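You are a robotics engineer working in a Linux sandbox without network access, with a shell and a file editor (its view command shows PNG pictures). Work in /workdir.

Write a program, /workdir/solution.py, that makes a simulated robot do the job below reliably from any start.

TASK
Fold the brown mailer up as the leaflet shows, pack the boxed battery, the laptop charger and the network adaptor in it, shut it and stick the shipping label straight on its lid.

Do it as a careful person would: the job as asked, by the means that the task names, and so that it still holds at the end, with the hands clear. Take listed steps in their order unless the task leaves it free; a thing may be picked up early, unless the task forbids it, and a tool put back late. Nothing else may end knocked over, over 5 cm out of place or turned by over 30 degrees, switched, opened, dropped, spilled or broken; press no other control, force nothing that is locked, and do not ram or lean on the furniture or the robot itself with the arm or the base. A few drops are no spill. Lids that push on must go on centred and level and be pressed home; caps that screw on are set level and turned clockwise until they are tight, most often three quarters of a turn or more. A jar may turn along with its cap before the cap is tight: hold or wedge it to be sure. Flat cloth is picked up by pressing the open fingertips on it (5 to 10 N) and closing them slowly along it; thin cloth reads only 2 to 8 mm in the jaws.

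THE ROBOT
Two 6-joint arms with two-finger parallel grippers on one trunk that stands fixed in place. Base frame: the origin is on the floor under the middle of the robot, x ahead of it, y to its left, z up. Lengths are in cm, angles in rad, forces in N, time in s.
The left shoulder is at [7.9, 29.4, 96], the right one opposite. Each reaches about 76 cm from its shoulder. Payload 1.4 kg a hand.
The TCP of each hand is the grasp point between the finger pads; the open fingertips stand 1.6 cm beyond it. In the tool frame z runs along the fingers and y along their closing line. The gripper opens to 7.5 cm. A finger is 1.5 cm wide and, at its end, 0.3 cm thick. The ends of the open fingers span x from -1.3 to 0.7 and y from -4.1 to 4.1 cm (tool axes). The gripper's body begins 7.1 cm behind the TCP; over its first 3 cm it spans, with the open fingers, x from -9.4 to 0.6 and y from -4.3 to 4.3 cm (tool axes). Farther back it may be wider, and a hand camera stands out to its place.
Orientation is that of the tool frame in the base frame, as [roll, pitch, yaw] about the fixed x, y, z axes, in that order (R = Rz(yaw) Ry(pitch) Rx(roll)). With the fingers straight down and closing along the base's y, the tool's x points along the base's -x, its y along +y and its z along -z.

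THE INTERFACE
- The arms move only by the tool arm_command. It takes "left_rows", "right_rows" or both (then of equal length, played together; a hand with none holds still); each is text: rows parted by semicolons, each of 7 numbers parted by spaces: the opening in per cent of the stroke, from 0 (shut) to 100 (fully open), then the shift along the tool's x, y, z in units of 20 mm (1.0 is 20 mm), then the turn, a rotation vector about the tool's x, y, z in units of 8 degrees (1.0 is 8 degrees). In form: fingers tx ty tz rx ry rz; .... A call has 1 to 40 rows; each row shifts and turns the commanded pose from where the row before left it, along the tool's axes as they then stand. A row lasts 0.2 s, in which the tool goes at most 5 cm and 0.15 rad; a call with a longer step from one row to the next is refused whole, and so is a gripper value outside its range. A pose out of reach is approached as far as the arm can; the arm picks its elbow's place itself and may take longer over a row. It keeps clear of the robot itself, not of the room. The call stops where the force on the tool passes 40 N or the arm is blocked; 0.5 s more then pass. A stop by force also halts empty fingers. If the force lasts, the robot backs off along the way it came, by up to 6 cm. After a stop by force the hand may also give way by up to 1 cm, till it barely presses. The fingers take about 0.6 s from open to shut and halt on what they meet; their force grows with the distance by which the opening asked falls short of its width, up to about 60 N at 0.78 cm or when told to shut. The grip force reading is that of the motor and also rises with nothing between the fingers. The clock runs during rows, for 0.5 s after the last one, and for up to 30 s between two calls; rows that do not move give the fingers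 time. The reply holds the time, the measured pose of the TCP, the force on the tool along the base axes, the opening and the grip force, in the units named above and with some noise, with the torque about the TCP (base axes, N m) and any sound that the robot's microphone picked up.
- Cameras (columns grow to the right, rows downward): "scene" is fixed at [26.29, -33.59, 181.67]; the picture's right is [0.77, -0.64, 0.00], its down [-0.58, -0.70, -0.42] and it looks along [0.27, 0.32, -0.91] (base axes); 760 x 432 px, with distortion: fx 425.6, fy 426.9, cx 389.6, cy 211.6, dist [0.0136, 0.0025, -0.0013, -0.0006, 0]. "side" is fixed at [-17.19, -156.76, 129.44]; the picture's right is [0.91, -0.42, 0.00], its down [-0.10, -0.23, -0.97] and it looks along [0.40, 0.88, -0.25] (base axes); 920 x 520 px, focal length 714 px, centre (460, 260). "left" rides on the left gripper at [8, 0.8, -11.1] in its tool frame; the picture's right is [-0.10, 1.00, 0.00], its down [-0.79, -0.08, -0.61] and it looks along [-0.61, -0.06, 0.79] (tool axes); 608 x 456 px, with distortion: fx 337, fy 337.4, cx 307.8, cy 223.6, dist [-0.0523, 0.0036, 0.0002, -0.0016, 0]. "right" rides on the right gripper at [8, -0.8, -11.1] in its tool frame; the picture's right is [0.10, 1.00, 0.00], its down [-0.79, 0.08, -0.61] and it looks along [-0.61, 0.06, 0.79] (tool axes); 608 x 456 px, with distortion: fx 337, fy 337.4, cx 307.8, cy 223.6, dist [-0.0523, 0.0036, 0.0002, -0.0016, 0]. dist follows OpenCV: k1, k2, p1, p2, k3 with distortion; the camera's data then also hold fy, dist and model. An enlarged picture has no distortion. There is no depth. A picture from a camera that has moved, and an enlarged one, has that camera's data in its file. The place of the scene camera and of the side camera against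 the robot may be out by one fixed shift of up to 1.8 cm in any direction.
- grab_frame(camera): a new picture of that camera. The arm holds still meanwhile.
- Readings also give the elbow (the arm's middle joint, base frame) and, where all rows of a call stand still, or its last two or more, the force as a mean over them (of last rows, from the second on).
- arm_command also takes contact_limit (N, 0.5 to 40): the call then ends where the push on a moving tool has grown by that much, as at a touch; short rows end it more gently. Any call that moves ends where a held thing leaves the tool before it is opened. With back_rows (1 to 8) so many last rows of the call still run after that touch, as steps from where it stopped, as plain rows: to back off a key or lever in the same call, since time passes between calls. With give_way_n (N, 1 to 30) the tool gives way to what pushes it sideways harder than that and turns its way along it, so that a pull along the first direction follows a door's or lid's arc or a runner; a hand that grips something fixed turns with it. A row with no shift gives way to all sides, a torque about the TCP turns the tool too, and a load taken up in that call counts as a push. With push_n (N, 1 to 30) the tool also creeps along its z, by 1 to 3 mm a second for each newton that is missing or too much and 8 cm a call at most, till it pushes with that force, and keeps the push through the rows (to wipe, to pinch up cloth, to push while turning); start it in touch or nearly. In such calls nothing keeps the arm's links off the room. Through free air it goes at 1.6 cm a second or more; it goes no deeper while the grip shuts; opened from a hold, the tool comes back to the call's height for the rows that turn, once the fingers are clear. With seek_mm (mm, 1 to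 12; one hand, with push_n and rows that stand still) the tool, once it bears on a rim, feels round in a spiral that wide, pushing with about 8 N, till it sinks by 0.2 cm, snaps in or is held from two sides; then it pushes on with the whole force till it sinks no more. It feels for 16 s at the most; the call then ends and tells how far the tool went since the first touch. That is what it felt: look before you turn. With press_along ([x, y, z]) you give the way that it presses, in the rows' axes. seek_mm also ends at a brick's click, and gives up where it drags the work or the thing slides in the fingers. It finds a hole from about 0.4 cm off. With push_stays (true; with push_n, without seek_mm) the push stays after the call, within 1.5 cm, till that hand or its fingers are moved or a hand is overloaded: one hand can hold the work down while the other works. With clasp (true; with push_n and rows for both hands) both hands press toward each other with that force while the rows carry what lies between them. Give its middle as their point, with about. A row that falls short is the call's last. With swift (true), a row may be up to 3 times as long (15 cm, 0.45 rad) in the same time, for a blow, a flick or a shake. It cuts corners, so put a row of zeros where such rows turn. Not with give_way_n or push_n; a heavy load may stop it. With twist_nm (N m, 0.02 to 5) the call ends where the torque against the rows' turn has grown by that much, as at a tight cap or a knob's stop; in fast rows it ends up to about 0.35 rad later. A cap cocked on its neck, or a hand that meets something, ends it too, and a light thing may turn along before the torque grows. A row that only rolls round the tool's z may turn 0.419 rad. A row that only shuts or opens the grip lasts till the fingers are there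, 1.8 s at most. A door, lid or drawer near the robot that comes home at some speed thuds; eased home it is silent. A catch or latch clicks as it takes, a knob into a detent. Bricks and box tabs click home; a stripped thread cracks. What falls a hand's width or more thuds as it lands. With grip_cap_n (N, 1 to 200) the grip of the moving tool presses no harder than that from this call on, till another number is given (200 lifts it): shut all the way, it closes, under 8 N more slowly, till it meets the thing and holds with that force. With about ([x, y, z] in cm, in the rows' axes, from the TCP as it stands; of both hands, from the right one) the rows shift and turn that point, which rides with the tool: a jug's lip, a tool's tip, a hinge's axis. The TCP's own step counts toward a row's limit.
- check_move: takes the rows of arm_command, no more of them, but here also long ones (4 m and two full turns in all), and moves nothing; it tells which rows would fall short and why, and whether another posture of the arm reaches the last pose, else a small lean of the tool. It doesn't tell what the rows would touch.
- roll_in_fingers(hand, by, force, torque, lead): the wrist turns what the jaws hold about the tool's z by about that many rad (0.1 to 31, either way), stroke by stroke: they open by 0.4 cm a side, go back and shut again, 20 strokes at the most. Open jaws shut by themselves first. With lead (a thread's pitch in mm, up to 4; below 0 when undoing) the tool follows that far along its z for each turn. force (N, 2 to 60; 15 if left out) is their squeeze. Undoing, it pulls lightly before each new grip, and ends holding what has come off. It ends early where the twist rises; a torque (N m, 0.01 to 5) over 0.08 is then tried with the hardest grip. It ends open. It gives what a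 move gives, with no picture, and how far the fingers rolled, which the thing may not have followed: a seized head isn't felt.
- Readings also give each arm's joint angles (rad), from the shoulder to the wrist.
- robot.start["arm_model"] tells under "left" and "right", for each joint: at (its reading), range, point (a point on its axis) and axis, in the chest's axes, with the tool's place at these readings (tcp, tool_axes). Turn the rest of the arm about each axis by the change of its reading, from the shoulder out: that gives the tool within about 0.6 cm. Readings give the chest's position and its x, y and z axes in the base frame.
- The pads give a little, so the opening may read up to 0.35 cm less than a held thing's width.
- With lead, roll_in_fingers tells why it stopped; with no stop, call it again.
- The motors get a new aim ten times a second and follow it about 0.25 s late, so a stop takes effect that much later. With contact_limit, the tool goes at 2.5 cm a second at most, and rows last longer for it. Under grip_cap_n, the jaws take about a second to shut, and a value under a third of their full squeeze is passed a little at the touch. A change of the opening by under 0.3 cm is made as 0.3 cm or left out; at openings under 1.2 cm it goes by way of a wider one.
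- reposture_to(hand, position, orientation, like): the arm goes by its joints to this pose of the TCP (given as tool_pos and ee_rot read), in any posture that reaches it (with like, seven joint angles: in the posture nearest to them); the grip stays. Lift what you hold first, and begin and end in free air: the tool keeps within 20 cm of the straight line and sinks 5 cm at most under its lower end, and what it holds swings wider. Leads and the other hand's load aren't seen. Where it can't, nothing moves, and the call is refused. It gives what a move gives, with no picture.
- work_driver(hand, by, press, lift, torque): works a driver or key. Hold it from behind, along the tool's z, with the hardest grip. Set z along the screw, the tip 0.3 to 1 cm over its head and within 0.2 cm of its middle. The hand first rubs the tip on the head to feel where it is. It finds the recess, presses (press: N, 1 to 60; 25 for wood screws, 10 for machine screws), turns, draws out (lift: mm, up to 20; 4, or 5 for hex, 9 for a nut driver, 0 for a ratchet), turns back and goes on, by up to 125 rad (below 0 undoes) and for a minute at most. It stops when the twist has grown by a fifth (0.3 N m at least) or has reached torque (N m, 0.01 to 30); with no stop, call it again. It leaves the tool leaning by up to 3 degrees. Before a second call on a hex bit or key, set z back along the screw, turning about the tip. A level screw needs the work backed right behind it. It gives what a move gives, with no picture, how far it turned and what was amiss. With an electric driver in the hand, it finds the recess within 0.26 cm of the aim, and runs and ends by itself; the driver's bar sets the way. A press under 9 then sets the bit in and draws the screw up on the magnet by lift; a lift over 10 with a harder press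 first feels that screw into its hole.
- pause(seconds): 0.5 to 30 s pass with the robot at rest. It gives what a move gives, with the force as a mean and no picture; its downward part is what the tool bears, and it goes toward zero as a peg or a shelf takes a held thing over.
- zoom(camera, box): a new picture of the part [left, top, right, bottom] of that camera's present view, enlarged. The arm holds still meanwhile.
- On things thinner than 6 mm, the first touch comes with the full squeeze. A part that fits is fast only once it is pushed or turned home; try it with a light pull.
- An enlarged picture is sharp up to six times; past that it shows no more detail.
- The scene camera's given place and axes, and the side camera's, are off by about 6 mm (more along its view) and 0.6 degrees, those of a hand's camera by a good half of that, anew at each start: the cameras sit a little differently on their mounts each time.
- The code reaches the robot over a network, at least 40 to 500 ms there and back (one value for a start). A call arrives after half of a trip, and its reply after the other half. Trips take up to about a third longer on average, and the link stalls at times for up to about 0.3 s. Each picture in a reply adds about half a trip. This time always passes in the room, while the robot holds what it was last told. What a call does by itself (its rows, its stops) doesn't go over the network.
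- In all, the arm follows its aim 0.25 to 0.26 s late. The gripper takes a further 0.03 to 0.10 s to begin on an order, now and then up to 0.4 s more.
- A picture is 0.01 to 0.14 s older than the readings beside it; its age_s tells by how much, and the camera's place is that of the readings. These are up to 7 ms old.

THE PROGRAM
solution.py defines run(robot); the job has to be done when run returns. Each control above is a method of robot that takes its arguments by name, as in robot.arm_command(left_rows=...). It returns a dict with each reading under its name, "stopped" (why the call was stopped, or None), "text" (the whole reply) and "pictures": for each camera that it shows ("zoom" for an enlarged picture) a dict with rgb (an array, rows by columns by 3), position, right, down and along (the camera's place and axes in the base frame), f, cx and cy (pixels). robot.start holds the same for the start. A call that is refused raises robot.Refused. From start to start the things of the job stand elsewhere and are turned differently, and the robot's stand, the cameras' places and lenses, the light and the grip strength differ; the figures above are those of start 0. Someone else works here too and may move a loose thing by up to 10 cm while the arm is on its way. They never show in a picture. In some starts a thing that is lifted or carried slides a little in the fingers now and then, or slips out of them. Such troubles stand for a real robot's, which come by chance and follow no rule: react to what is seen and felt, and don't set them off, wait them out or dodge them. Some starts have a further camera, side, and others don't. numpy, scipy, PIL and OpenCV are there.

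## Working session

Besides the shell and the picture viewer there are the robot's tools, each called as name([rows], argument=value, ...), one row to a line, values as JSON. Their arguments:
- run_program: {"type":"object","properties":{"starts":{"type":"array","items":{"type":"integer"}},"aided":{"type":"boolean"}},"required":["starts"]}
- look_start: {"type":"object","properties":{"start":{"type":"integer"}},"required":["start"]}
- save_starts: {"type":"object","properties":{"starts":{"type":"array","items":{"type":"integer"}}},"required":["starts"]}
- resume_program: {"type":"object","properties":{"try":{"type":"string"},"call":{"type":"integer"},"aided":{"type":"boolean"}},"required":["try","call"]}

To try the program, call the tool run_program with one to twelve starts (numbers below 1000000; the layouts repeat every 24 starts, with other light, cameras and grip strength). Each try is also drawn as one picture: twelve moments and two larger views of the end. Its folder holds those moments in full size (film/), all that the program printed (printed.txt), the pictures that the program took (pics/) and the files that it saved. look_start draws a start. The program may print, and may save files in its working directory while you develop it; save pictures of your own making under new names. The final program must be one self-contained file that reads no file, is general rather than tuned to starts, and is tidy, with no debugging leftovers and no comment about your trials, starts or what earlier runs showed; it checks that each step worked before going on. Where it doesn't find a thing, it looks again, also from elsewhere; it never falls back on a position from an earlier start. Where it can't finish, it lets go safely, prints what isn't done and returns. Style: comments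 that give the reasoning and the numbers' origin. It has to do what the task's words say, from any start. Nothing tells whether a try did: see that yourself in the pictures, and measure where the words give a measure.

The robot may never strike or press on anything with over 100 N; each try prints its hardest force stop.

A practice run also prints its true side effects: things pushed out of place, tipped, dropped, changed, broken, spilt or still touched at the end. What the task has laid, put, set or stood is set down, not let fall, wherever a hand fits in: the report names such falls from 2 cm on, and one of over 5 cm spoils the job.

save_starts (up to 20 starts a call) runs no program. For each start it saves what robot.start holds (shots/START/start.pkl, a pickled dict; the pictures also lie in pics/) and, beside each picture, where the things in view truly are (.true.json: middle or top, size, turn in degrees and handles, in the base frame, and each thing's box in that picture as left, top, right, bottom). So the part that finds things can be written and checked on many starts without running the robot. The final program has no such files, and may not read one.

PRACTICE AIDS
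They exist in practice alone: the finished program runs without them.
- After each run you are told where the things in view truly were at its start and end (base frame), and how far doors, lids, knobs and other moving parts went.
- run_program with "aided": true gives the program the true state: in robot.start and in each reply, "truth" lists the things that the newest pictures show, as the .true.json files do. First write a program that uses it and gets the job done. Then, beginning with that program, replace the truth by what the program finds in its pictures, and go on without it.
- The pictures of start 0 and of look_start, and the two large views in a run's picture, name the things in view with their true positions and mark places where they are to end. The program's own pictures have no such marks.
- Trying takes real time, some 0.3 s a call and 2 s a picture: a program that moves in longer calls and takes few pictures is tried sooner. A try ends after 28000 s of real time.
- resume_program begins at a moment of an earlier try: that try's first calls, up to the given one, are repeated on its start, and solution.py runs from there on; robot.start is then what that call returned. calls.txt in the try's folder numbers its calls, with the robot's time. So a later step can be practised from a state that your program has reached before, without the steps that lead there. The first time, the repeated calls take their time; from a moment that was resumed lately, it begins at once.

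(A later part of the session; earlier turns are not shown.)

```bash
cd /workdir; for d in runs/094_*; do ls -l --time-style=+%H:%M $d | awk -v d=$d 'NR>1{t[$6]=1} END{s="";for(k in t)s=s" "k; print d,s}' | cut -c1-120; done; dev/log 130 . 094 | awk '/^## /{n++} n>=2' | sed -n '/label -20/,$p' | grep -v "twist .* \(0\|10\) \[" | cut -c1-125 | head -190
```

```text
runs/094_start0  09:31 09:22 09:50 09:41 09:32 09:23 09:42 09:25 09:53 09:44 09:35 09:26 09:54 09:45 09:36 09:27 09:19 0
runs/094_start12  09:23 09:24 09:25 09:26 09:27 09:19 09:28 09:29 00:00 09:21 09:30
runs/094_start18  09:31 09:23 09:24 09:34 09:25 09:35 09:36 09:27 09:19 09:37 09:28 09:38 09:29 09:39 00:00 09:21 09:30
runs/094_start21  09:22 09:32 09:25 09:27 09:19 00:00 09:30 09:21
runs/094_start3  09:40 09:31 09:41 09:23 09:42 09:24 09:43 09:34 09:25 09:44 09:26 09:36 09:27 09:45 09:19 09:37 00:00 0
runs/094_start5  09:22 09:23 09:24 09:26 09:19 09:28 00:00 09:21 09:30
 label -20 0.7 -0.4 -0.3 -0.0 -0.1 -0.2 -1.2
 twist 0.7 20 [1.2 -2.8 1.2] 0.0
 twist 0.4 20 [0.7 -2.5 -0.2] 0.0
 twist 0.1 20 [0.5 -2.7 -0.3] 0.0
 twist -0.2 20 [0.2 -2.5 -0.2] 0.0
 twist -0.5 20 [-0 -2.7 -0.4] 0.0
 twist -0.8 20 [-0.7 -2.3 -0.1] 0.0
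FAIL take Trouble('the label does not come off')
## 094_start5
 cal max 0.13 18
 gauge -0.1 0.3 0.4
 edge 30.7 b -0.1 -0.2 -0.2; c -0.3 0.7 0.3; a 0.0 0.4 6.9; -0.4 -0.3 -0.7
== cal n72 t117 p31 cpu7 44.1 1.1 -82 
 place 44.1 1.1 -82 -> 40.5 0.0 -89 3.0
 slide 6 6 5.311006051473441
 slid r [11.9 13.6 -0.1] lag [-0 -1.2 0.2] F [-0 -2 -1] w0.00
 see -0.8 0.5 3.4 
 place 41.0 0.8 -86 -> 40.5 0.0 -89 3.0
 slide 3 3 5.311006051473441
 slid r [12.1 13.1 -0.1] lag [-0.2 -0.7 0.2] F [-0 -1 -1] w0.00
 see -0.6 0.4 3.4 
 place 40.9 0.6 -86 -> 40.5 0.0 -89 3.0
 slide 3 3 5.311006051473394
 slid r [12.6 13.3 -0.1] lag [-0.7 -0.9 0.2] F [-1 -1 -2] w0.00
 see -0.5 0.2 3.4 
 place 40.7 0.5 -86 -> 40.5 0.0 -89 3.0
 slide 3 3 5.311006051473441
 slid r [12.5 12.9 -0.1] lag [-0.6 -0.5 0.2] F [-1 -1 -2] w0.00
 see -0.5 0.2 3.4 
 place 40.7 0.5 -86 -> 40.5 0.0 -89 3.0
 slide 3 3 5.311006051473441
 slid r [12.4 12.9 -0.1] lag [-0.5 -0.4 0.2] F [-1 -1 -2] w0.00
 see -0.5 0.2 3.4 
 place 40.7 0.5 -86 -> 40.5 0.0 -89 3.0
 slide 3 3 5.311006051473441
 slid r [12.9 13.1 -0.1] lag [-1 -0.7 0.2] F [-2 -1 -2] w0.00
 see -0.5 0.2 3.4 
 place 40.7 0.5 -86 -> 40.5 0.0 -89 3.0
 slide 3 3 5.311006051473441
 slid r [12.7 13 -0.1] lag [-0.8 -0.5 0.2] F [-1 -1 -2] w0.00
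 see -0.4 0.1 3.4 
 place 40.6 0.4 -86 -> 40.6 0.4 -86 2.2
== place n136 t303 p45 cpu17 40.6 0.4 -86 
 edge r [2.5 -6.7 1.6] lag [1.5 -3.9 -1.3] F [0 1 -2] w3.00
 45 r [3.1 -2.6 12.9] lag [0.9 -3 -0.6] F [0 1 -1] w3.00
 edge r [2.5 -6.8 1.2] lag [1.5 -3.8 -1] F [0 1 -1] w3.00
 45 r [3.2 -2.5 12.8] lag [0.8 -3.2 -0.5] F [-0 0 -1] w3.00
 edge r [2.3 -6.8 1.5] lag [1.7 -3.9 -1.2] F [0 1 -2] w3.00
 45 r [3.1 -2.6 12.8] lag [0.9 -3.1 -0.5] F [0 0 -1] w3.00
 under r [4.8 -10.8 0.8] lag [0.2 0.2 -0.3] F [-1 4 -6] w0.00
 apex r [4.6 -5.5 6] lag [0.4 0.1 -0.3] F [-1 6 -5] w0.00
 see 0.0 0.0 0.0 f0 b-0
 edge r [2.4 -6.8 1.6] lag [1.6 -3.8 -1.4] F [0 2 -3] w3.00
 45 r [3.1 -2.6 12.9] lag [0.9 -3.1 -0.6] F [0 1 -1] w3.00
 edge r [2.3 -6.8 1.5] lag [1.7 -3.8 -1.3] F [0 2 -3] w3.00
 45 r [2.8 -2.5 12.9] lag [1.2 -3.1 -0.6] F [0 1 -2] w3.00
 edge r [2.3 -6.9 1.6] lag [1.7 -3.7 -1.3] F [0 2 -3] w3.00
 45 r [2.8 -2.6 12.8] lag [1.2 -3 -0.5] F [0 1 -1] w3.00
 SHORT 190 right hand out of reach, approached as far as the arm can: row 7 (row 7: the arm would meet the robot's body; shor
 again raise the front wall a row fell short
 SHORT 197 right hand out of reach, approached as far as the arm can: row 1 (row 1: the arm would meet the robot's body; shor
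 SHORT 201 right hand out of reach, approached as far as the arm can: row 1 (row 1: the arm would meet the robot's body; shor
 SHORT 205 right hand out of reach, approached as far as the arm can: row 1 (row 1: the arm would meet the robot's body; shor
 see 0.0 0.0 0.0 f-0 b0
 edge r [2.6 -6.7 1.3] lag [1.4 -3.9 -1] F [0 1 -1] w3.00
 45 r [3.2 -2.5 12.8] lag [0.8 -3.1 -0.5] F [0 0 -1] w3.00
 edge r [2.4 -6.8 1.2] lag [1.6 -3.9 -0.9] F [0 1 -0] w3.00
 45 r [3.1 -2.6 12.6] lag [0.9 -3 -0.3] F [0 0 -0] w3.00
 edge r [2.4 -6.7 1.3] lag [1.6 -4 -1] F [0 1 -1] w3.00
 45 r [3.1 -2.6 12.6] lag [0.9 -3.1 -0.3] F [0 -0 0] w3.00
 SHORT 239 right hand out of reach, approached as far as the arm can: row 7 (row 7: the arm would meet the robot's body; shor
 again raise the front wall a row fell short
 SHORT 246 right hand out of reach, approached as far as the arm can: row 2 (row 2: the arm would meet the robot's body; shor
 SHORT 250 right hand out of reach, approached as far as the arm can: row 1 (row 1: the arm would meet the robot's body; shor
 SHORT 254 right hand out of reach, approached as far as the arm can: row 1 (row 1: the arm would meet the robot's body; shor
 see 0.0 0.0 0.0 f-0 b0
FAIL walls Trouble('could not raise the front wall')
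 label 0 2.0 -0.4 -0.3 -0.7 -0.5 0.4 -0.3
 held (0.7, 0) [0.7 4.3 8.9] 0 dyaw -15.6
## 094_start12
 cal max 0.11 18
 gauge 0.1 0.1 0.3
 edge 30.3 b 0.1 -0.4 0.1; c -0.1 0.2 -2.2; a 0.8 -0.2 0.9; -0.1 -0.6 -0.5
== cal n74 t121 p31 cpu7 52.1 8.6 109 
 place 52.1 8.6 109 -> 40.5 0.0 -89 3.0
 aside battery 66.5 26.9 177
 grip battery l [-12.9 -19.5 0.8] lag [-0.1 0.1 -0.1] F [0 -1 -1] w5.58
 place 52.1 8.6 109 -> 40.5 0.0 -89 3.0
 aside charger 49.2 35.3 151
 grip charger l [-26.5 -6.4 0.8] lag [-0.1 0 -0.1] F [-0 -0 -1] w4.39
 place 52.1 8.6 109 -> 40.5 0.0 -89 3.0
 slide 24 41 0.9486369767988374
 slid r [-5 15.3 -0.3] lag [-6.9 -2.8 0.4] F [-16 -5 -18] w0.00
 STOP 117 stopped in row 3 (right hand): the force on the tool passed its limit at 40 N (the readings are from after the
 SHORT 117 left hand out of reach, approached as far as the arm can: row 2 (row 2: the arm would meet the other arm; short by
 again stopped in row 3 (right hand): the force on the tool passed its limit at 40 N (the readings are from after the stop); 
 SHORT 121 left hand out of reach, approached as far as the arm can: row 3 (row 3: the arm would meet the other arm; short by
 SHORT 125 left hand out of reach, approached as far as the arm can: row 1 (row 1: the arm would meet the other arm; short by
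 SHORT 129 left hand out of reach, approached as far as the arm can: row 1 (row 1: the arm would meet the other arm; short by
 see -2.0 -0.2 -15.0 
 place 47.3 6.6 -173 -> 40.5 0.0 -89 3.0
 slide 22 22 1.8212869272473142
 slid r [12.8 11 -0.3] lag [-0.9 1.5 0.4] F [-1 2 -4] w0.00
 see -3.6 7.9 -32.7 
 place 48.3 3.8 -122 -> 40.5 0.0 -89 3.0
 slide 13 13 3.70118784642879
 slid r [13.6 11.3 -0.2] lag [-1.7 1.2 0.3] F [-2 1 -2] w0.00
 see 0.2 0.8 -6.7 
 place 41.3 -0.2 -96 -> 41.3 -0.2 -96 2.3
== place n167 t302 p52 cpu17 41.3 -0.2 -96 
 edge r [4.1 -10.6 -0] lag [-0.1 -0.1 0.3] F [-0 6 -1] w3.06
 SHORT 172 right hand out of reach, approached as far as the arm can: row 11 (row 11: the arm would meet the other arm; short
 again raise the front wall a row fell short
 see 0.0 0.0 0.0 1 f1 b0
 edge r [4.1 -10.6 0.1] lag [-0.1 -0 0.2] F [-0 6 -1] w3.06
 SHORT 201 right hand out of reach, approached as far as the arm can: row 12 (row 12: the arm would meet the other arm; short
 again raise the front wall a row fell short
 see 0.0 0.0 0.0 1 f1 b0
 edge r [4.4 -10.6 -0.1] lag [-0.4 -0 0.4] F [-0 6 -0] w3.06
 SHORT 230 right hand out of reach, approached as far as the arm can: row 11 (row 11: the arm would meet the other arm; short
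 again raise the front wall a row fell short
 see 0.2 0.8 1.0 5 f6 b0
FAIL walls Trouble('could not raise the front wall')
 label 0 2.0 -0.1 -0.6 -0.4 -0.1 -0.2 -0.3
 twist 0.7 20 [0.9 -2.3 -0] 0.0
 twist 0.4 20 [0.6 -2.4 0] 0.0
 twist 0.1 20 [0.4 -2.3 0] 0.0
 twist -0.2 20 [0.1 -2.2 0] 0.0
 twist -0.5 20 [-0.2 -2.1 0.1] 0.0
 twist -0.8 20 [-0.4 -1.8 0.2] 0.0
FAIL take Trouble('the label does not come off')
## 094_start18
 cal max 0.07 18
 gauge -0.3 0.1 0.1
 edge 20.0 b 0.3 -0.1 0.3; c -0.5 0.3 -0.3; a -5.5 -11.0 -30.0; -90.1 -5.5 144.6
== cal n79 t110 p35 cpu7 46.2 -20.8 -16 
 place 46.2 -20.8 -16 -> 42.0 -5.0 -96 2.9
 aside battery 40.8 26.0 168
 grip battery l [17.4 43.8 0.6] lag [-0.2 0.1 0.1] F [0 -0 0] w5.57
 place 46.2 -20.8 -16 -> 42.0 -5.0 -96 2.9
 aside charger 30.1 10.7 158
 grip charger l [25.1 26.6 0.6] lag [-0.3 -0.1 0.1] F [-0 0 0] w4.38
 place 46.2 -20.8 -16 -> 42.0 -5.0 -96 2.9
 aside adaptor 39.0 -41.2 65
 again the adaptor is not where it was
 see -0.0 -0.0 0.0 
 place 46.2 -20.8 -16 -> 42.0 -5.0 -96 2.9
 slide 27 27 3.921069617894612
 slid r [13.1 12.6 0.3] lag [-1.2 -0.2 -0.2] F [-2 -0 -3] w0.00
 see 9.2 3.2 24.1 
 place 44.2 -14.5 -72 -> 42.0 -5.0 -96 2.9
 slide 12 12 5.111360356210071
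 slid r [12.1 14.4 0.4] lag [-0.2 -1.9 -0.3] F [-0 -2 -2] w0.00
 see 8.5 2.5 24.1 
 place 43.6 -13.7 -72 -> 42.0 -5.0 -96 2.9
 slide 12 12 5.071333648342366
 slid r [12.2 15.1 0.4] lag [-0.3 -2.7 -0.3] F [-1 -3 -1] w0.00
 see 6.8 1.8 24.1 
 place 43.0 -11.9 -72 -> 42.0 -5.0 -96 2.9
 slide 10 10 5.046038972454738
 slid r [12.3 13.7 0.1] lag [-0.4 -1.3 0] F [-1 -2 -1] w0.00
 see 2.0 -1.1 9.1 
 place 40.7 -6.8 -87 -> 40.7 -6.8 -87 2.1
== place n172 t318 p59 cpu16 40.7 -6.8 -87 
 edge r [3.9 -10.4 0.4] lag [0.1 -0.2 -0.1] F [0 7 -3] w3.07
 45 r [3 -2.5 12.9] lag [1 -3.2 -0.6] F [0 0 -1] w3.01
 edge r [3.9 -10.4 0.4] lag [0.1 -0.2 -0.1] F [0 7 -3] w3.07
 45 r [4 -5.2 12.2] lag [0 -0.4 0.1] F [-0 5 -2] w3.04
 under r [5.2 -11.1 0.4] lag [-0.2 0.5 0.1] F [-1 6 -7] w0.00
 apex r [5.1 -5.5 5.9] lag [-0.1 0.1 -0.2] F [-2 10 -6] w0.00
 see -0.0 -0.1 0.0 f42 b12
 apex r [9.4 12.6 17.7] lag [-0.7 -0.2 0.5] F [-2 -1 1] w0.00
 see -0.4 -0.3 0.0 b22 l-0
 apex r [8.8 12.4 18.2] lag [-0.1 0 0] F [-0 -1 0] w0.00
 see 0.1 -0.0 0.0 b25 l0
 apex r [4.2 -1.6 4.1] lag [-1.2 1.5 0.3] F [-3 -7 -12] w0.00
 see 0.0 0.0 0.0 b84 l1 fl0 lbe-10 rbe-10
 apex r [-3.3 -0.6 4.1] lag [-0.7 0.2 0] F [-1 11 -14] w0.00
 see 0.0 0.0 0.0 f81
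== walls n272 t559 p74 cpu20 40.3 -6.5 -87 f81 b84 lbe-10 rbe-10
 place 40.3 -6.5 -87 -> 40.3 -6.5 -87 2.9
 aside battery 32.3 36.1 179
 grip battery l [42.9 -5 0.6] lag [-0 0.1 0.1] F [0 -0 1] w5.57
 place 40.3 -6.5 -87 -> 40.3 -6.5 -87 2.9
 apex l [7.8 -3 2.3] lag [0.3 0.6 -0.2] F [-1 -1 -0] w0.00
 apex l [8.1 3.7 3.3] lag [0 -0.6 -0.5] F [-2 1 -1] w0.00
 see 0.0 0.1 0.0 b66 lfe89 lbe72
== ears1 n313 t649 p79 cpu22 40.4 -6.5 -87 f88 b66 lfe89 lbe72 rbe-10
 place 40.4 -6.5 -87 -> 40.4 -6.5 -87 2.9
 see 0.0 0.0 0.0 f82
```

```bash
cd /workdir; dev/log 130 . 094 | awk '/^## /{n++} n>=5' | sed -n '/== ears1/,$p' | grep -v "twist .* \(0\|10\) \[" | grep -v "SHORT.*row [123] "| cut -c1-135 | head -90; grep -h -m2 "SHORT" runs/094_start5/log.txt runs/094_start0/log.txt; grep -h -m1 STOP runs/094_start0/log.txt; sed -n 86,92p runs/094_start0/calls.txt
```

```text
== ears1 n313 t649 p79 cpu22 40.4 -6.5 -87 f88 b66 lfe89 lbe72 rbe-10
 place 40.4 -6.5 -87 -> 40.4 -6.5 -87 2.9
 see 0.0 0.0 0.0 f82
 again fold in the right ears the right hand did not get where it was sent
 see -0.1 0.0 0.0 f82 b66 rfe-1 rbe-10
 again fold in the right ears the right hand did not get where it was sent
 see 0.0 0.1 0.0 f82 b66 rfe-1 rbe-10
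 again fold in the right ears the right hand did not get where it was sent
 see 0.0 0.1 0.0 f82 b67 rfe-1 rbe-10
FAIL ears2 Trouble('could not fold in the right ears')
FAIL take Trouble("the right hand can't reach its work")
## 094_start21
 cal max 0.13 18
 gauge 0.4 0.4 -0.5
 edge 35.7 b 0.3 0.2 0.2; c -0.7 0.1 0.4; a 0.2 0.4 0.4; -0.4 -0.1 0.4
== cal n61 t117 p24 cpu6 43.7 -4.9 -94 
 place 43.7 -4.9 -94 -> 43.5 0.0 -82 2.9
 slide 8 8 5.046038972454691
 slid r [14.1 11.4 0.2] lag [-2.2 1.1 -0.1] F [-3 2 -5] w0.00
 see 2.1 0.2 -6.5 
 place 44.0 -2.0 -89 -> 43.5 0.0 -82 2.9
 slide 4 4 5.3200055059463605
 slid r [16.2 11 0.3] lag [-4.3 1.5 -0.2] F [-6 3 -6] w0.00
 see 2.0 0.2 -6.5 
 place 44.0 -1.9 -89 -> 43.5 0.0 -82 2.9
 slide 4 4 5.3200055059463605
 slid r [16.3 11 0.3] lag [-4.4 1.4 -0.2] F [-6 3 -6] w0.00
 see 2.0 0.2 -6.5 
 place 44.0 -1.9 -89 -> 43.5 0.0 -82 2.9
 slide 4 4 5.3200055059463605
 slid r [16.6 11.1 0.3] lag [-4.7 1.4 -0.2] F [-6 3 -6] w0.00
 see 1.7 0.1 -5.5 
 place 43.9 -1.7 -88 -> 43.9 -1.7 -88 2.1
== place n98 t230 p32 cpu10 43.9 -1.7 -88 
 edge l [3.2 -6.7 1.3] lag [0.8 -4 -1] F [-0 1 -1] w3.00
 45 l [3.7 -2.3 12.9] lag [0.3 -3.3 -0.6] F [-0 0 -1] w3.00
 edge l [3.3 -6.7 1.2] lag [0.7 -3.9 -0.9] F [-0 1 -1] w3.00
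 45 l [3.7 -2.3 12.8] lag [0.3 -3.4 -0.5] F [-0 -0 -1] w3.00
 edge l [3.1 -6.9 1.3] lag [0.9 -3.7 -1.1] F [0 1 -2] w3.00
 45 l [3.6 -2.4 12.8] lag [0.4 -3.3 -0.5] F [-0 0 -1] w3.00
 under l [5.4 -10.6 0.9] lag [-0.4 -0 -0.4] F [-1 2 -4] w0.00
 apex l [4.8 -5.6 5.7] lag [0.2 0.2 0] F [-1 2 -2] w0.00
 see 0.0 0.0 0.0 f0 b-0
 edge l [3.2 -6.7 1.4] lag [0.8 -3.9 -1.2] F [-0 1 -2] w3.00
 45 l [3.6 -2.3 12.8] lag [0.4 -3.3 -0.5] F [-0 0 -1] w3.00
 edge l [3 -6.7 1.5] lag [1 -4 -1.2] F [0 1 -2] w3.00
 45 l [3.7 -2.4 12.8] lag [0.3 -3.3 -0.5] F [-0 0 -1] w3.00
 edge l [3.2 -6.7 1.3] lag [0.8 -3.9 -1] F [-0 1 -1] w3.00
 45 l [3.7 -2.3 12.9] lag [0.3 -3.3 -0.6] F [-0 0 -1] w3.00
 under l [5.3 -10.7 0.9] lag [-0.3 0.1 -0.4] F [-1 3 -4] w0.00
 apex l [5 -5.7 5.7] lag [0 0.3 0.1] F [-1 3 -4] w0.00
 see 0.0 0.0 0.0 f0 b0
 edge l [3.2 -6.6 1.5] lag [0.8 -4.1 -1.3] F [-0 1 -2] w3.00
 45 l [3.6 -2.2 12.9] lag [0.4 -3.4 -0.6] F [-0 0 -1] w3.00
 edge l [3.2 -6.7 1.6] lag [0.8 -3.9 -1.3] F [-0 1 -2] w3.00
 45 l [3.6 -2.2 12.9] lag [0.4 -3.5 -0.6] F [-0 -0 -1] w3.00
 edge l [3.1 -6.6 1.5] lag [0.9 -4.1 -1.2] F [0 1 -2] w3.00
 45 l [3.6 -2.4 12.9] lag [0.4 -3.3 -0.7] F [-0 0 -2] w3.00
 under l [5.4 -10.6 1] lag [-0.4 0 -0.5] F [-1 4 -5] w0.00
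 apex l [4.8 -5.8 5.8] lag [0.2 0.4 -0] F [-2 4 -4] w0.00
 see 0.0 0.0 0.0 f0 b0
FAIL walls Trouble('could not raise the front wall')
 label 0 2.0 -0.4 -0.1 0.5 -0.5 0.4 0.4
 twist 0.7 20 [1 -2.3 0.1] 0.0
 twist 0.4 20 [0.6 -2.4 0.1] 0.0
 twist 0.1 20 [0.3 -2.3 0.1] 0.0
 twist -0.2 20 [0 -2.3 0.1] 0.0
 twist -0.5 20 [-0.1 -2.3 0.1] 0.0
 twist -0.8 20 [-0.6 -2 0.3] 0.0
FAIL take Trouble('the label does not come off')
   SHORT 190 right hand out of reach, approached as far as the arm can: row 7 (row 7: the arm would meet the robot's body; short by 0.4 cm and 0.0 rad)
   SHORT 197 right hand out of reach, approached as far as the arm can: row 1 (row 1: the arm would meet the robot's body; short by 0.5 cm and 0.0 rad)
   SHORT 157 left hand out of reach, approached as far as the arm can: row 7 (row 7: the arm would meet the other arm; short by 0.7 cm and 0.0 rad)
   SHORT 162 left hand out of reach, approached as far as the arm can: row 7 (row 7: the arm would meet the other arm; short by 0.5 cm and 0.0 rad)
   STOP 91 stopped in row 6 (right hand): the force on the tool passed its limit at 40 N (the readings are from after the
86 137.8 s arm_command
87 137.9 s zoom
88 143.0 s arm_command
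89 147.5 s arm_command
90 147.6 s zoom
91 149.3 s arm_command
92 150.1 s reposture_to
```

```bash
cd /workdir; ls; wc -l src/*.py exp/*.py; cat src/10_geom.py src/20_mailer.py
```

```text
build.py
dev
exp
old
pics
runs
shots
solution.py
src
start0
   210 src/10_geom.py
    82 src/20_mailer.py
    65 src/25_body.py
   146 src/28_vision.py
   176 src/30_motion.py
   159 src/40_cell.py
   220 src/45_survey.py
   156 src/50_hand.py
   179 src/53_items.py
   164 src/56_place.py
   315 src/60_fold.py
    76 src/65_pack.py
   160 src/70_close.py
    67 src/80_label.py
    17 exp/a.py
    84 exp/dbg.py
    36 exp/trk.py
  2312 total
import heapq
import itertools
import math
import re

import cv2
import numpy as np
from scipy.spatial import ConvexHull
from scipy.spatial.distance import cdist
from scipy.spatial.transform import Rotation

# ---------------------------------------------------------------------------
# Geometry helpers. Lengths are in cm; poses are 4 x 4 matrices.
# ---------------------------------------------------------------------------
SIDES = ("left", "right")
OTHER = {"left": "right", "right": "left"}
UP = np.array([0.0, 0.0, 1.0])
rad = math.radians


class Trouble(Exception):
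    """A step could not be done, or did not work."""


def unit(v):
    v = np.asarray(v, float)
    return v / np.linalg.norm(v)


def rot(vector):
    return cv2.Rodrigues(np.asarray(vector, float))[0]


def rotvec(R):
    return Rotation.from_matrix(R).as_rotvec()


def pose(R=None, p=(0, 0, 0)):
    T = np.eye(4)
    if R is not None:
        T[:3, :3] = R
    T[:3, 3] = p
    return T


def flat_pose(x, y, yaw, z=0.0):
    return pose(rot(UP * yaw), (x, y, z))


def yaw_of(T):
    return math.atan2(T[1, 0], T[0, 0])


def inv(T):
    return pose(T[:3, :3].T, -T[:3, :3].T @ T[:3, 3])


def apply(T, points):
    return np.asarray(points, float) @ T[:3, :3].T + T[:3, 3]


def shifted(T, d):
    return pose(T[:3, :3], T[:3, 3] + np.asarray(d, float))


def about(point, turn):
    """The motion that turns everything about a point, by a rotation vector."""
    R = rot(turn)
    return pose(R, point - R @ point)


def blend(A, B, t):
    turn = rotvec(A[:3, :3].T @ B[:3, :3])
    return pose(A[:3, :3] @ rot(turn * t), A[:3, 3] * (1 - t) + B[:3, 3] * t)


def wrap(a):
    return (a + math.pi) % (2 * math.pi) - math.pi


def between(t, knots, rows):
    """Rows of numbers, given at some knots, interpolated at t."""
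    return np.array([np.interp(t, knots, column) for column in np.transpose(rows)])


def frame(z, x):
    """Tool axes with the fingers along z and the tool's x as near to x as that allows."""
    z = unit(z)
    y = unit(np.cross(z, x))
    return np.column_stack([np.cross(y, z), y, z])


def cheapest_route(nodes, weights, passable):
    """A* from the first node to the second through any of the others; legs are only checked when they matter."""
    cost = cdist(np.multiply(nodes, weights), np.multiply(nodes, weights))
    heap, reached = [(0.0, 0.0, [0])], set()
    while heap:
        _, spent, route = heapq.heappop(heap)
        i = route[-1]
        if i in reached or (i and not passable(nodes[route[-2]], nodes[i])):
            continue
        if i == 1:
            return [nodes[j] for j in route]
        reached.add(i)
        for j in set(range(len(nodes))) - reached:
            heapq.heappush(heap, (spent + cost[i, j] + cost[j, 1], spent + cost[i, j] + 1, route + [j]))
    return None


def adjust(residuals, x, prior, sigma, scale, rounds=3):
    """Robust Gauss-Newton fit with Gaussian priors; gives the values and their standard deviations."""
    for _ in range(rounds):
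        r = residuals(x)
        J = np.column_stack([(residuals(x + d) - r) * 1e3 for d in np.diag(sigma) * 1e-3])
        # Neighbours along an edge share their errors, so each point counts as being three times as noisy.
        w = 1 / (1 + (r / scale) ** 2) / (3 * scale) ** 2
        A = J.T @ (J * w[:, None]) + np.eye(len(x))
        x = x - sigma * np.linalg.solve(A, J.T @ (w * r) + (x - prior) / sigma)
    return x, sigma * np.sqrt(np.diag(np.linalg.inv(A)))


class Slab:
    """A convex outline in its own x-y plane, as thick above that plane as below it.
    Everything on the table is modelled as parts: pairs of a slab and its pose."""

    def __init__(self, outline, thickness):
        hull = ConvexHull(outline)
        self.outline, half = hull.points[hull.vertices], thickness / 2
        sides = np.resize(np.insert(hull.equations, 2, 0, axis=1), (12, 4))
        self.planes = np.vstack([sides, [[0, 0, 1, -half], [0, 0, -1, -half]]])
        self.corners = np.array([(*p, z) for z in (-half, half) for p in self.outline])
        rim, along = [], []
        for a, b in zip(self.outline, np.roll(self.outline, -1, 0)):
            n = math.ceil(np.linalg.norm(b - a) / 0.7)
            rim += [(*(a + (b - a) * (i + 0.5) / n), 0) for i in range(n)]
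            along += [(*unit(b - a), 0)] * n
        self.rim, self.along = np.array(rim), np.array(along)
        self.rims = np.vstack([self.rim - UP * half, self.rim + UP * half])


def block(length, width, height):
    return Slab(np.array([(-1, -1), (1, -1), (1, 1), (-1, 1)]) * (length / 2, width / 2), height)


def planes_of(parts):
    return np.array([slab.planes @ inv(T) for slab, T in parts], np.float32)


def gaps(balls, planes):
    """How far each ball (x, y, z, radius) stays from the nearest of some parts."""
    heights = planes[..., :3] @ balls[:, :3].T.astype(np.float32) + planes[..., 3:]
    beside, above = np.maximum(heights[:, :12].max(1), 0), np.maximum(heights[:, 12:].max(1), 0)
    return np.hypot(beside, above).min(0) - balls[:, 3]


def first_hit(origin, rays, planes):
    """At which multiple of its length each ray first meets a part."""
    rate = planes[..., :3] @ rays.T.astype(np.float32) + np.float32(1e-9)
    t = -(planes[..., :3] @ np.float32(origin) + planes[..., 3])[..., None] / rate
    enter, leave = np.where(rate < 0, t, 0).max(1), np.where(rate > 0, t, np.inf).min(1)
    return np.where(enter < leave, enter, np.inf).min(0)


# ---------------------------------------------------------------------------
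# Arm kinematics: robot.start["arm_model"] turned back to zero readings. The
# left arm's joints 1, 5 and 6 count the other way round; here both arms use
# the right arm's signs, and joint 5 is counted from its middle.
# ---------------------------------------------------------------------------
SHOULDER = {"left": np.array([6.0, 30.0, 96.0]), "right": np.array([6.0, -30.0, 96.0])}
LINKS = np.array([[0, 0, 0], [2.0, 0, 0], [0, 0, 26.4], [-6.0, 0, 24.5], [0, 0, 7.4], [0, 0, 0]])
JOINT_AXES = np.array([[0, 0, 1], [0, 1, 0], [0, 1, 0], [0, 1, 0], [1, 0, 0], [0, 0, 1]], float)
WRIST_TO_TCP = np.array([4.4, 0.0, 16.63])
JOINT_LOW = np.array([-2.58, -1.536, 0.035, -1.536, -1.536, -2.059])
JOINT_HIGH = np.array([2.58, 2.059, 3.054, 1.536, 1.536, 2.059])


def joints_of(reply, side):
    q = reply[side + "_joint angles"]
    s = 1 if side == "right" else -1
    return np.array([s * q[0], q[1], q[3], q[4], s * (q[5] - math.pi / 2), s * q[6]])


def chain(side, q):
    """The frames of the six links and, last, of the tool."""
    T, frames = pose(p=SHOULDER[side]), []
    for link, axis, angle in zip(LINKS, JOINT_AXES, q):
        T = T @ pose(rot(axis * angle), link)
        frames.append(T)
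    return frames + [T @ pose(p=WRIST_TO_TCP)]


def solve_arm(side, T):
    """Elbow-up joint angles for a tool pose, and how much room (rad) the tightest joint has left."""
    w = T[:3, 3] - T[:3, :3] @ WRIST_TO_TCP - SHOULDER[side]
    q1 = math.atan2(w[1], w[0])
    c, s = math.cos(q1), math.sin(q1)
    M = np.array([[c, s, 0], [-s, c, 0], [0, 0, 1]]) @ T[:3, :3]
    q5 = -math.asin(min(1.0, max(-1.0, M[1, 2])))
    pitch = math.atan2(M[0, 2], M[2, 2]) % (2 * math.pi)
    q6 = math.atan2(M[1, 0], M[1, 1])
    r = math.hypot(w[0], w[1]) - LINKS[1, 0] - LINKS[4, 2] * math.sin(pitch)
    h = w[2] - LINKS[4, 2] * math.cos(pitch)
    upper, fore = LINKS[2, 2], math.hypot(LINKS[3, 0], LINKS[3, 2])
    bend = (r * r + h * h - upper ** 2 - fore ** 2) / (2 * upper * fore)
    elbow = math.acos(min(1.0, max(-1.0, bend)))
    q2 = math.atan2(r, h) - math.atan2(fore * math.sin(elbow), upper + fore * math.cos(elbow))
    q3 = elbow - math.atan2(LINKS[3, 0], LINKS[3, 2])
    q = np.array([q1, q2, q3, pitch - q2 - q3, q5, q6])
    # A nearly straight elbow counts as a limit too: there the arm has no reach to spare.
    return q, min((q - JOINT_LOW).min(), (JOINT_HIGH - q).min(), (0.97 - bend) * 3)


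# ---------------------------------------------------------------------------
# The mailer. Its own frame lies on the table under the middle of its bottom
# panel: X along its length, Y from the front wall to the lid, Z up. Outlines
# are those of the flat die-cut blank, measured in enlarged pictures.
# ---------------------------------------------------------------------------
TABLE_Z = 74.0
BOARD = 0.3


def mirrored(points):
    return [(-x, y) for x, y in points[::-1]]


def both_halves(points):
    return points + mirrored(points)


def die_line():
    """name -> (parent, point on the crease, its axis, outline); a positive turn folds a panel up."""
    panels = {
        "bottom": (None, (0, 0), (0, 0), both_halves([(10.32, -4.9), (10.32, 4.9)])),
        "front": ("bottom", (0, -4.9), (-1, 0), both_halves([(9.98, -12.12), (9.98, -4.9)])),
        "back": ("bottom", (0, 4.9), (1, 0), both_halves([(9.98, 4.9), (9.98, 12.2)])),
        "lid": ("back", (0, 12.2), (1, 0), both_halves([(9.22, 12.2), (9.22, 21.68)])),
        "flap": ("lid", (0, 21.68), (1, 0), both_halves(
            [(8.68, 21.68), (8.68, 26.15), (8.52, 26.98), (8.05, 27.67), (7.33, 28.14), (6.5, 28.3)])),
    }
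    ear = [(9.98, 5.23), (13.94, 5.23), (14.35, 5.64), (14.35, 10.36), (11.87, 11.83), (9.98, 11.98)]
    ends = {
        "front ear": ("front", 9.98, [(x, -y) for x, y in ear[::-1]]),
        "back ear": ("back", 9.98, ear),
        "outer": ("bottom", 10.32, [(10.32, -4.9), (10.8, -5.02), (17.62, -5.02), (17.62, 5.02),
                                    (10.8, 5.02), (10.32, 4.9)]),
        "top": ("outer", 17.62, [(17.62, -4.62), (18.31, -4.62), (18.31, 4.62), (17.62, 4.62)]),
        "inner": ("top", 18.31, [(18.31, -4.62), (25.22, -4.32), (25.22, 4.32), (18.31, 4.62)]),
        "wing": ("lid", 9.22, [(9.22, 12.46), (10.24, 12.56), (11.28, 12.93), (12.34, 13.47), (13.4, 14.27),
                               (14.42, 15.23), (15.48, 16.48), (15.48, 18.77), (9.22, 21.0)]),
    }
    for name, (parent, x, outline) in ends.items():
        for side, s in (("left", -1), ("right", 1)):
            up = parent if parent in panels else side + " " + parent
            panels[side + " " + name] = (up, (s * x, 0), (0, -s), outline if s > 0 else mirrored(outline))
    return panels


PANELS = die_line()
CREASES = [name for name in PANELS if name != "bottom"]
SLABS = {name: Slab(panel[3], BOARD) for name, panel in PANELS.items()}


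def panel_frames(angles):
    """Where each panel's flat coordinates lie in the mailer's frame, for crease angles in degrees."""
    frames = {"bottom": pose(p=(0, 0, BOARD / 2))}
    for name in CREASES:
        parent, point, axis, _ = PANELS[name]
        frames[name] = frames[parent] @ about(np.array([*point, 0.0]), np.array([*axis, 0.0]) * rad(angles.get(name, 0)))
    return frames


def mailer_parts(B, angles):
    return [(SLABS[name], B @ T) for name, T in panel_frames(angles).items()]


# ---------------------------------------------------------------------------
# The other things; each has its frame under its middle
# ---------------------------------------------------------------------------
ITEM_SIZES = {"battery": (16.4, 5.6, 1.7), "charger": (9.2, 4.4, 2.3), "adaptor": (6.6, 2.6, 1.6)}
ITEM_SLABS = {name: block(*size) for name, size in ITEM_SIZES.items()}
# The label's frame lies in its middle; it juts out from the feeder toward -Y, as far as the peel edge.
LABEL = block(7.6, 7.6, 0.04)
FEEDER = block(12.0, 11.8, 7.5)
LABEL_Z = TABLE_Z + 7.5


def item_parts(name, T):
    return [(ITEM_SLABS[name], T @ pose(p=UP * ITEM_SIZES[name][2] / 2))]


def feeder_parts(L):
    return [(FEEDER, L @ pose(p=(0, 4.5, -3.75))), (LABEL, L)]
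```

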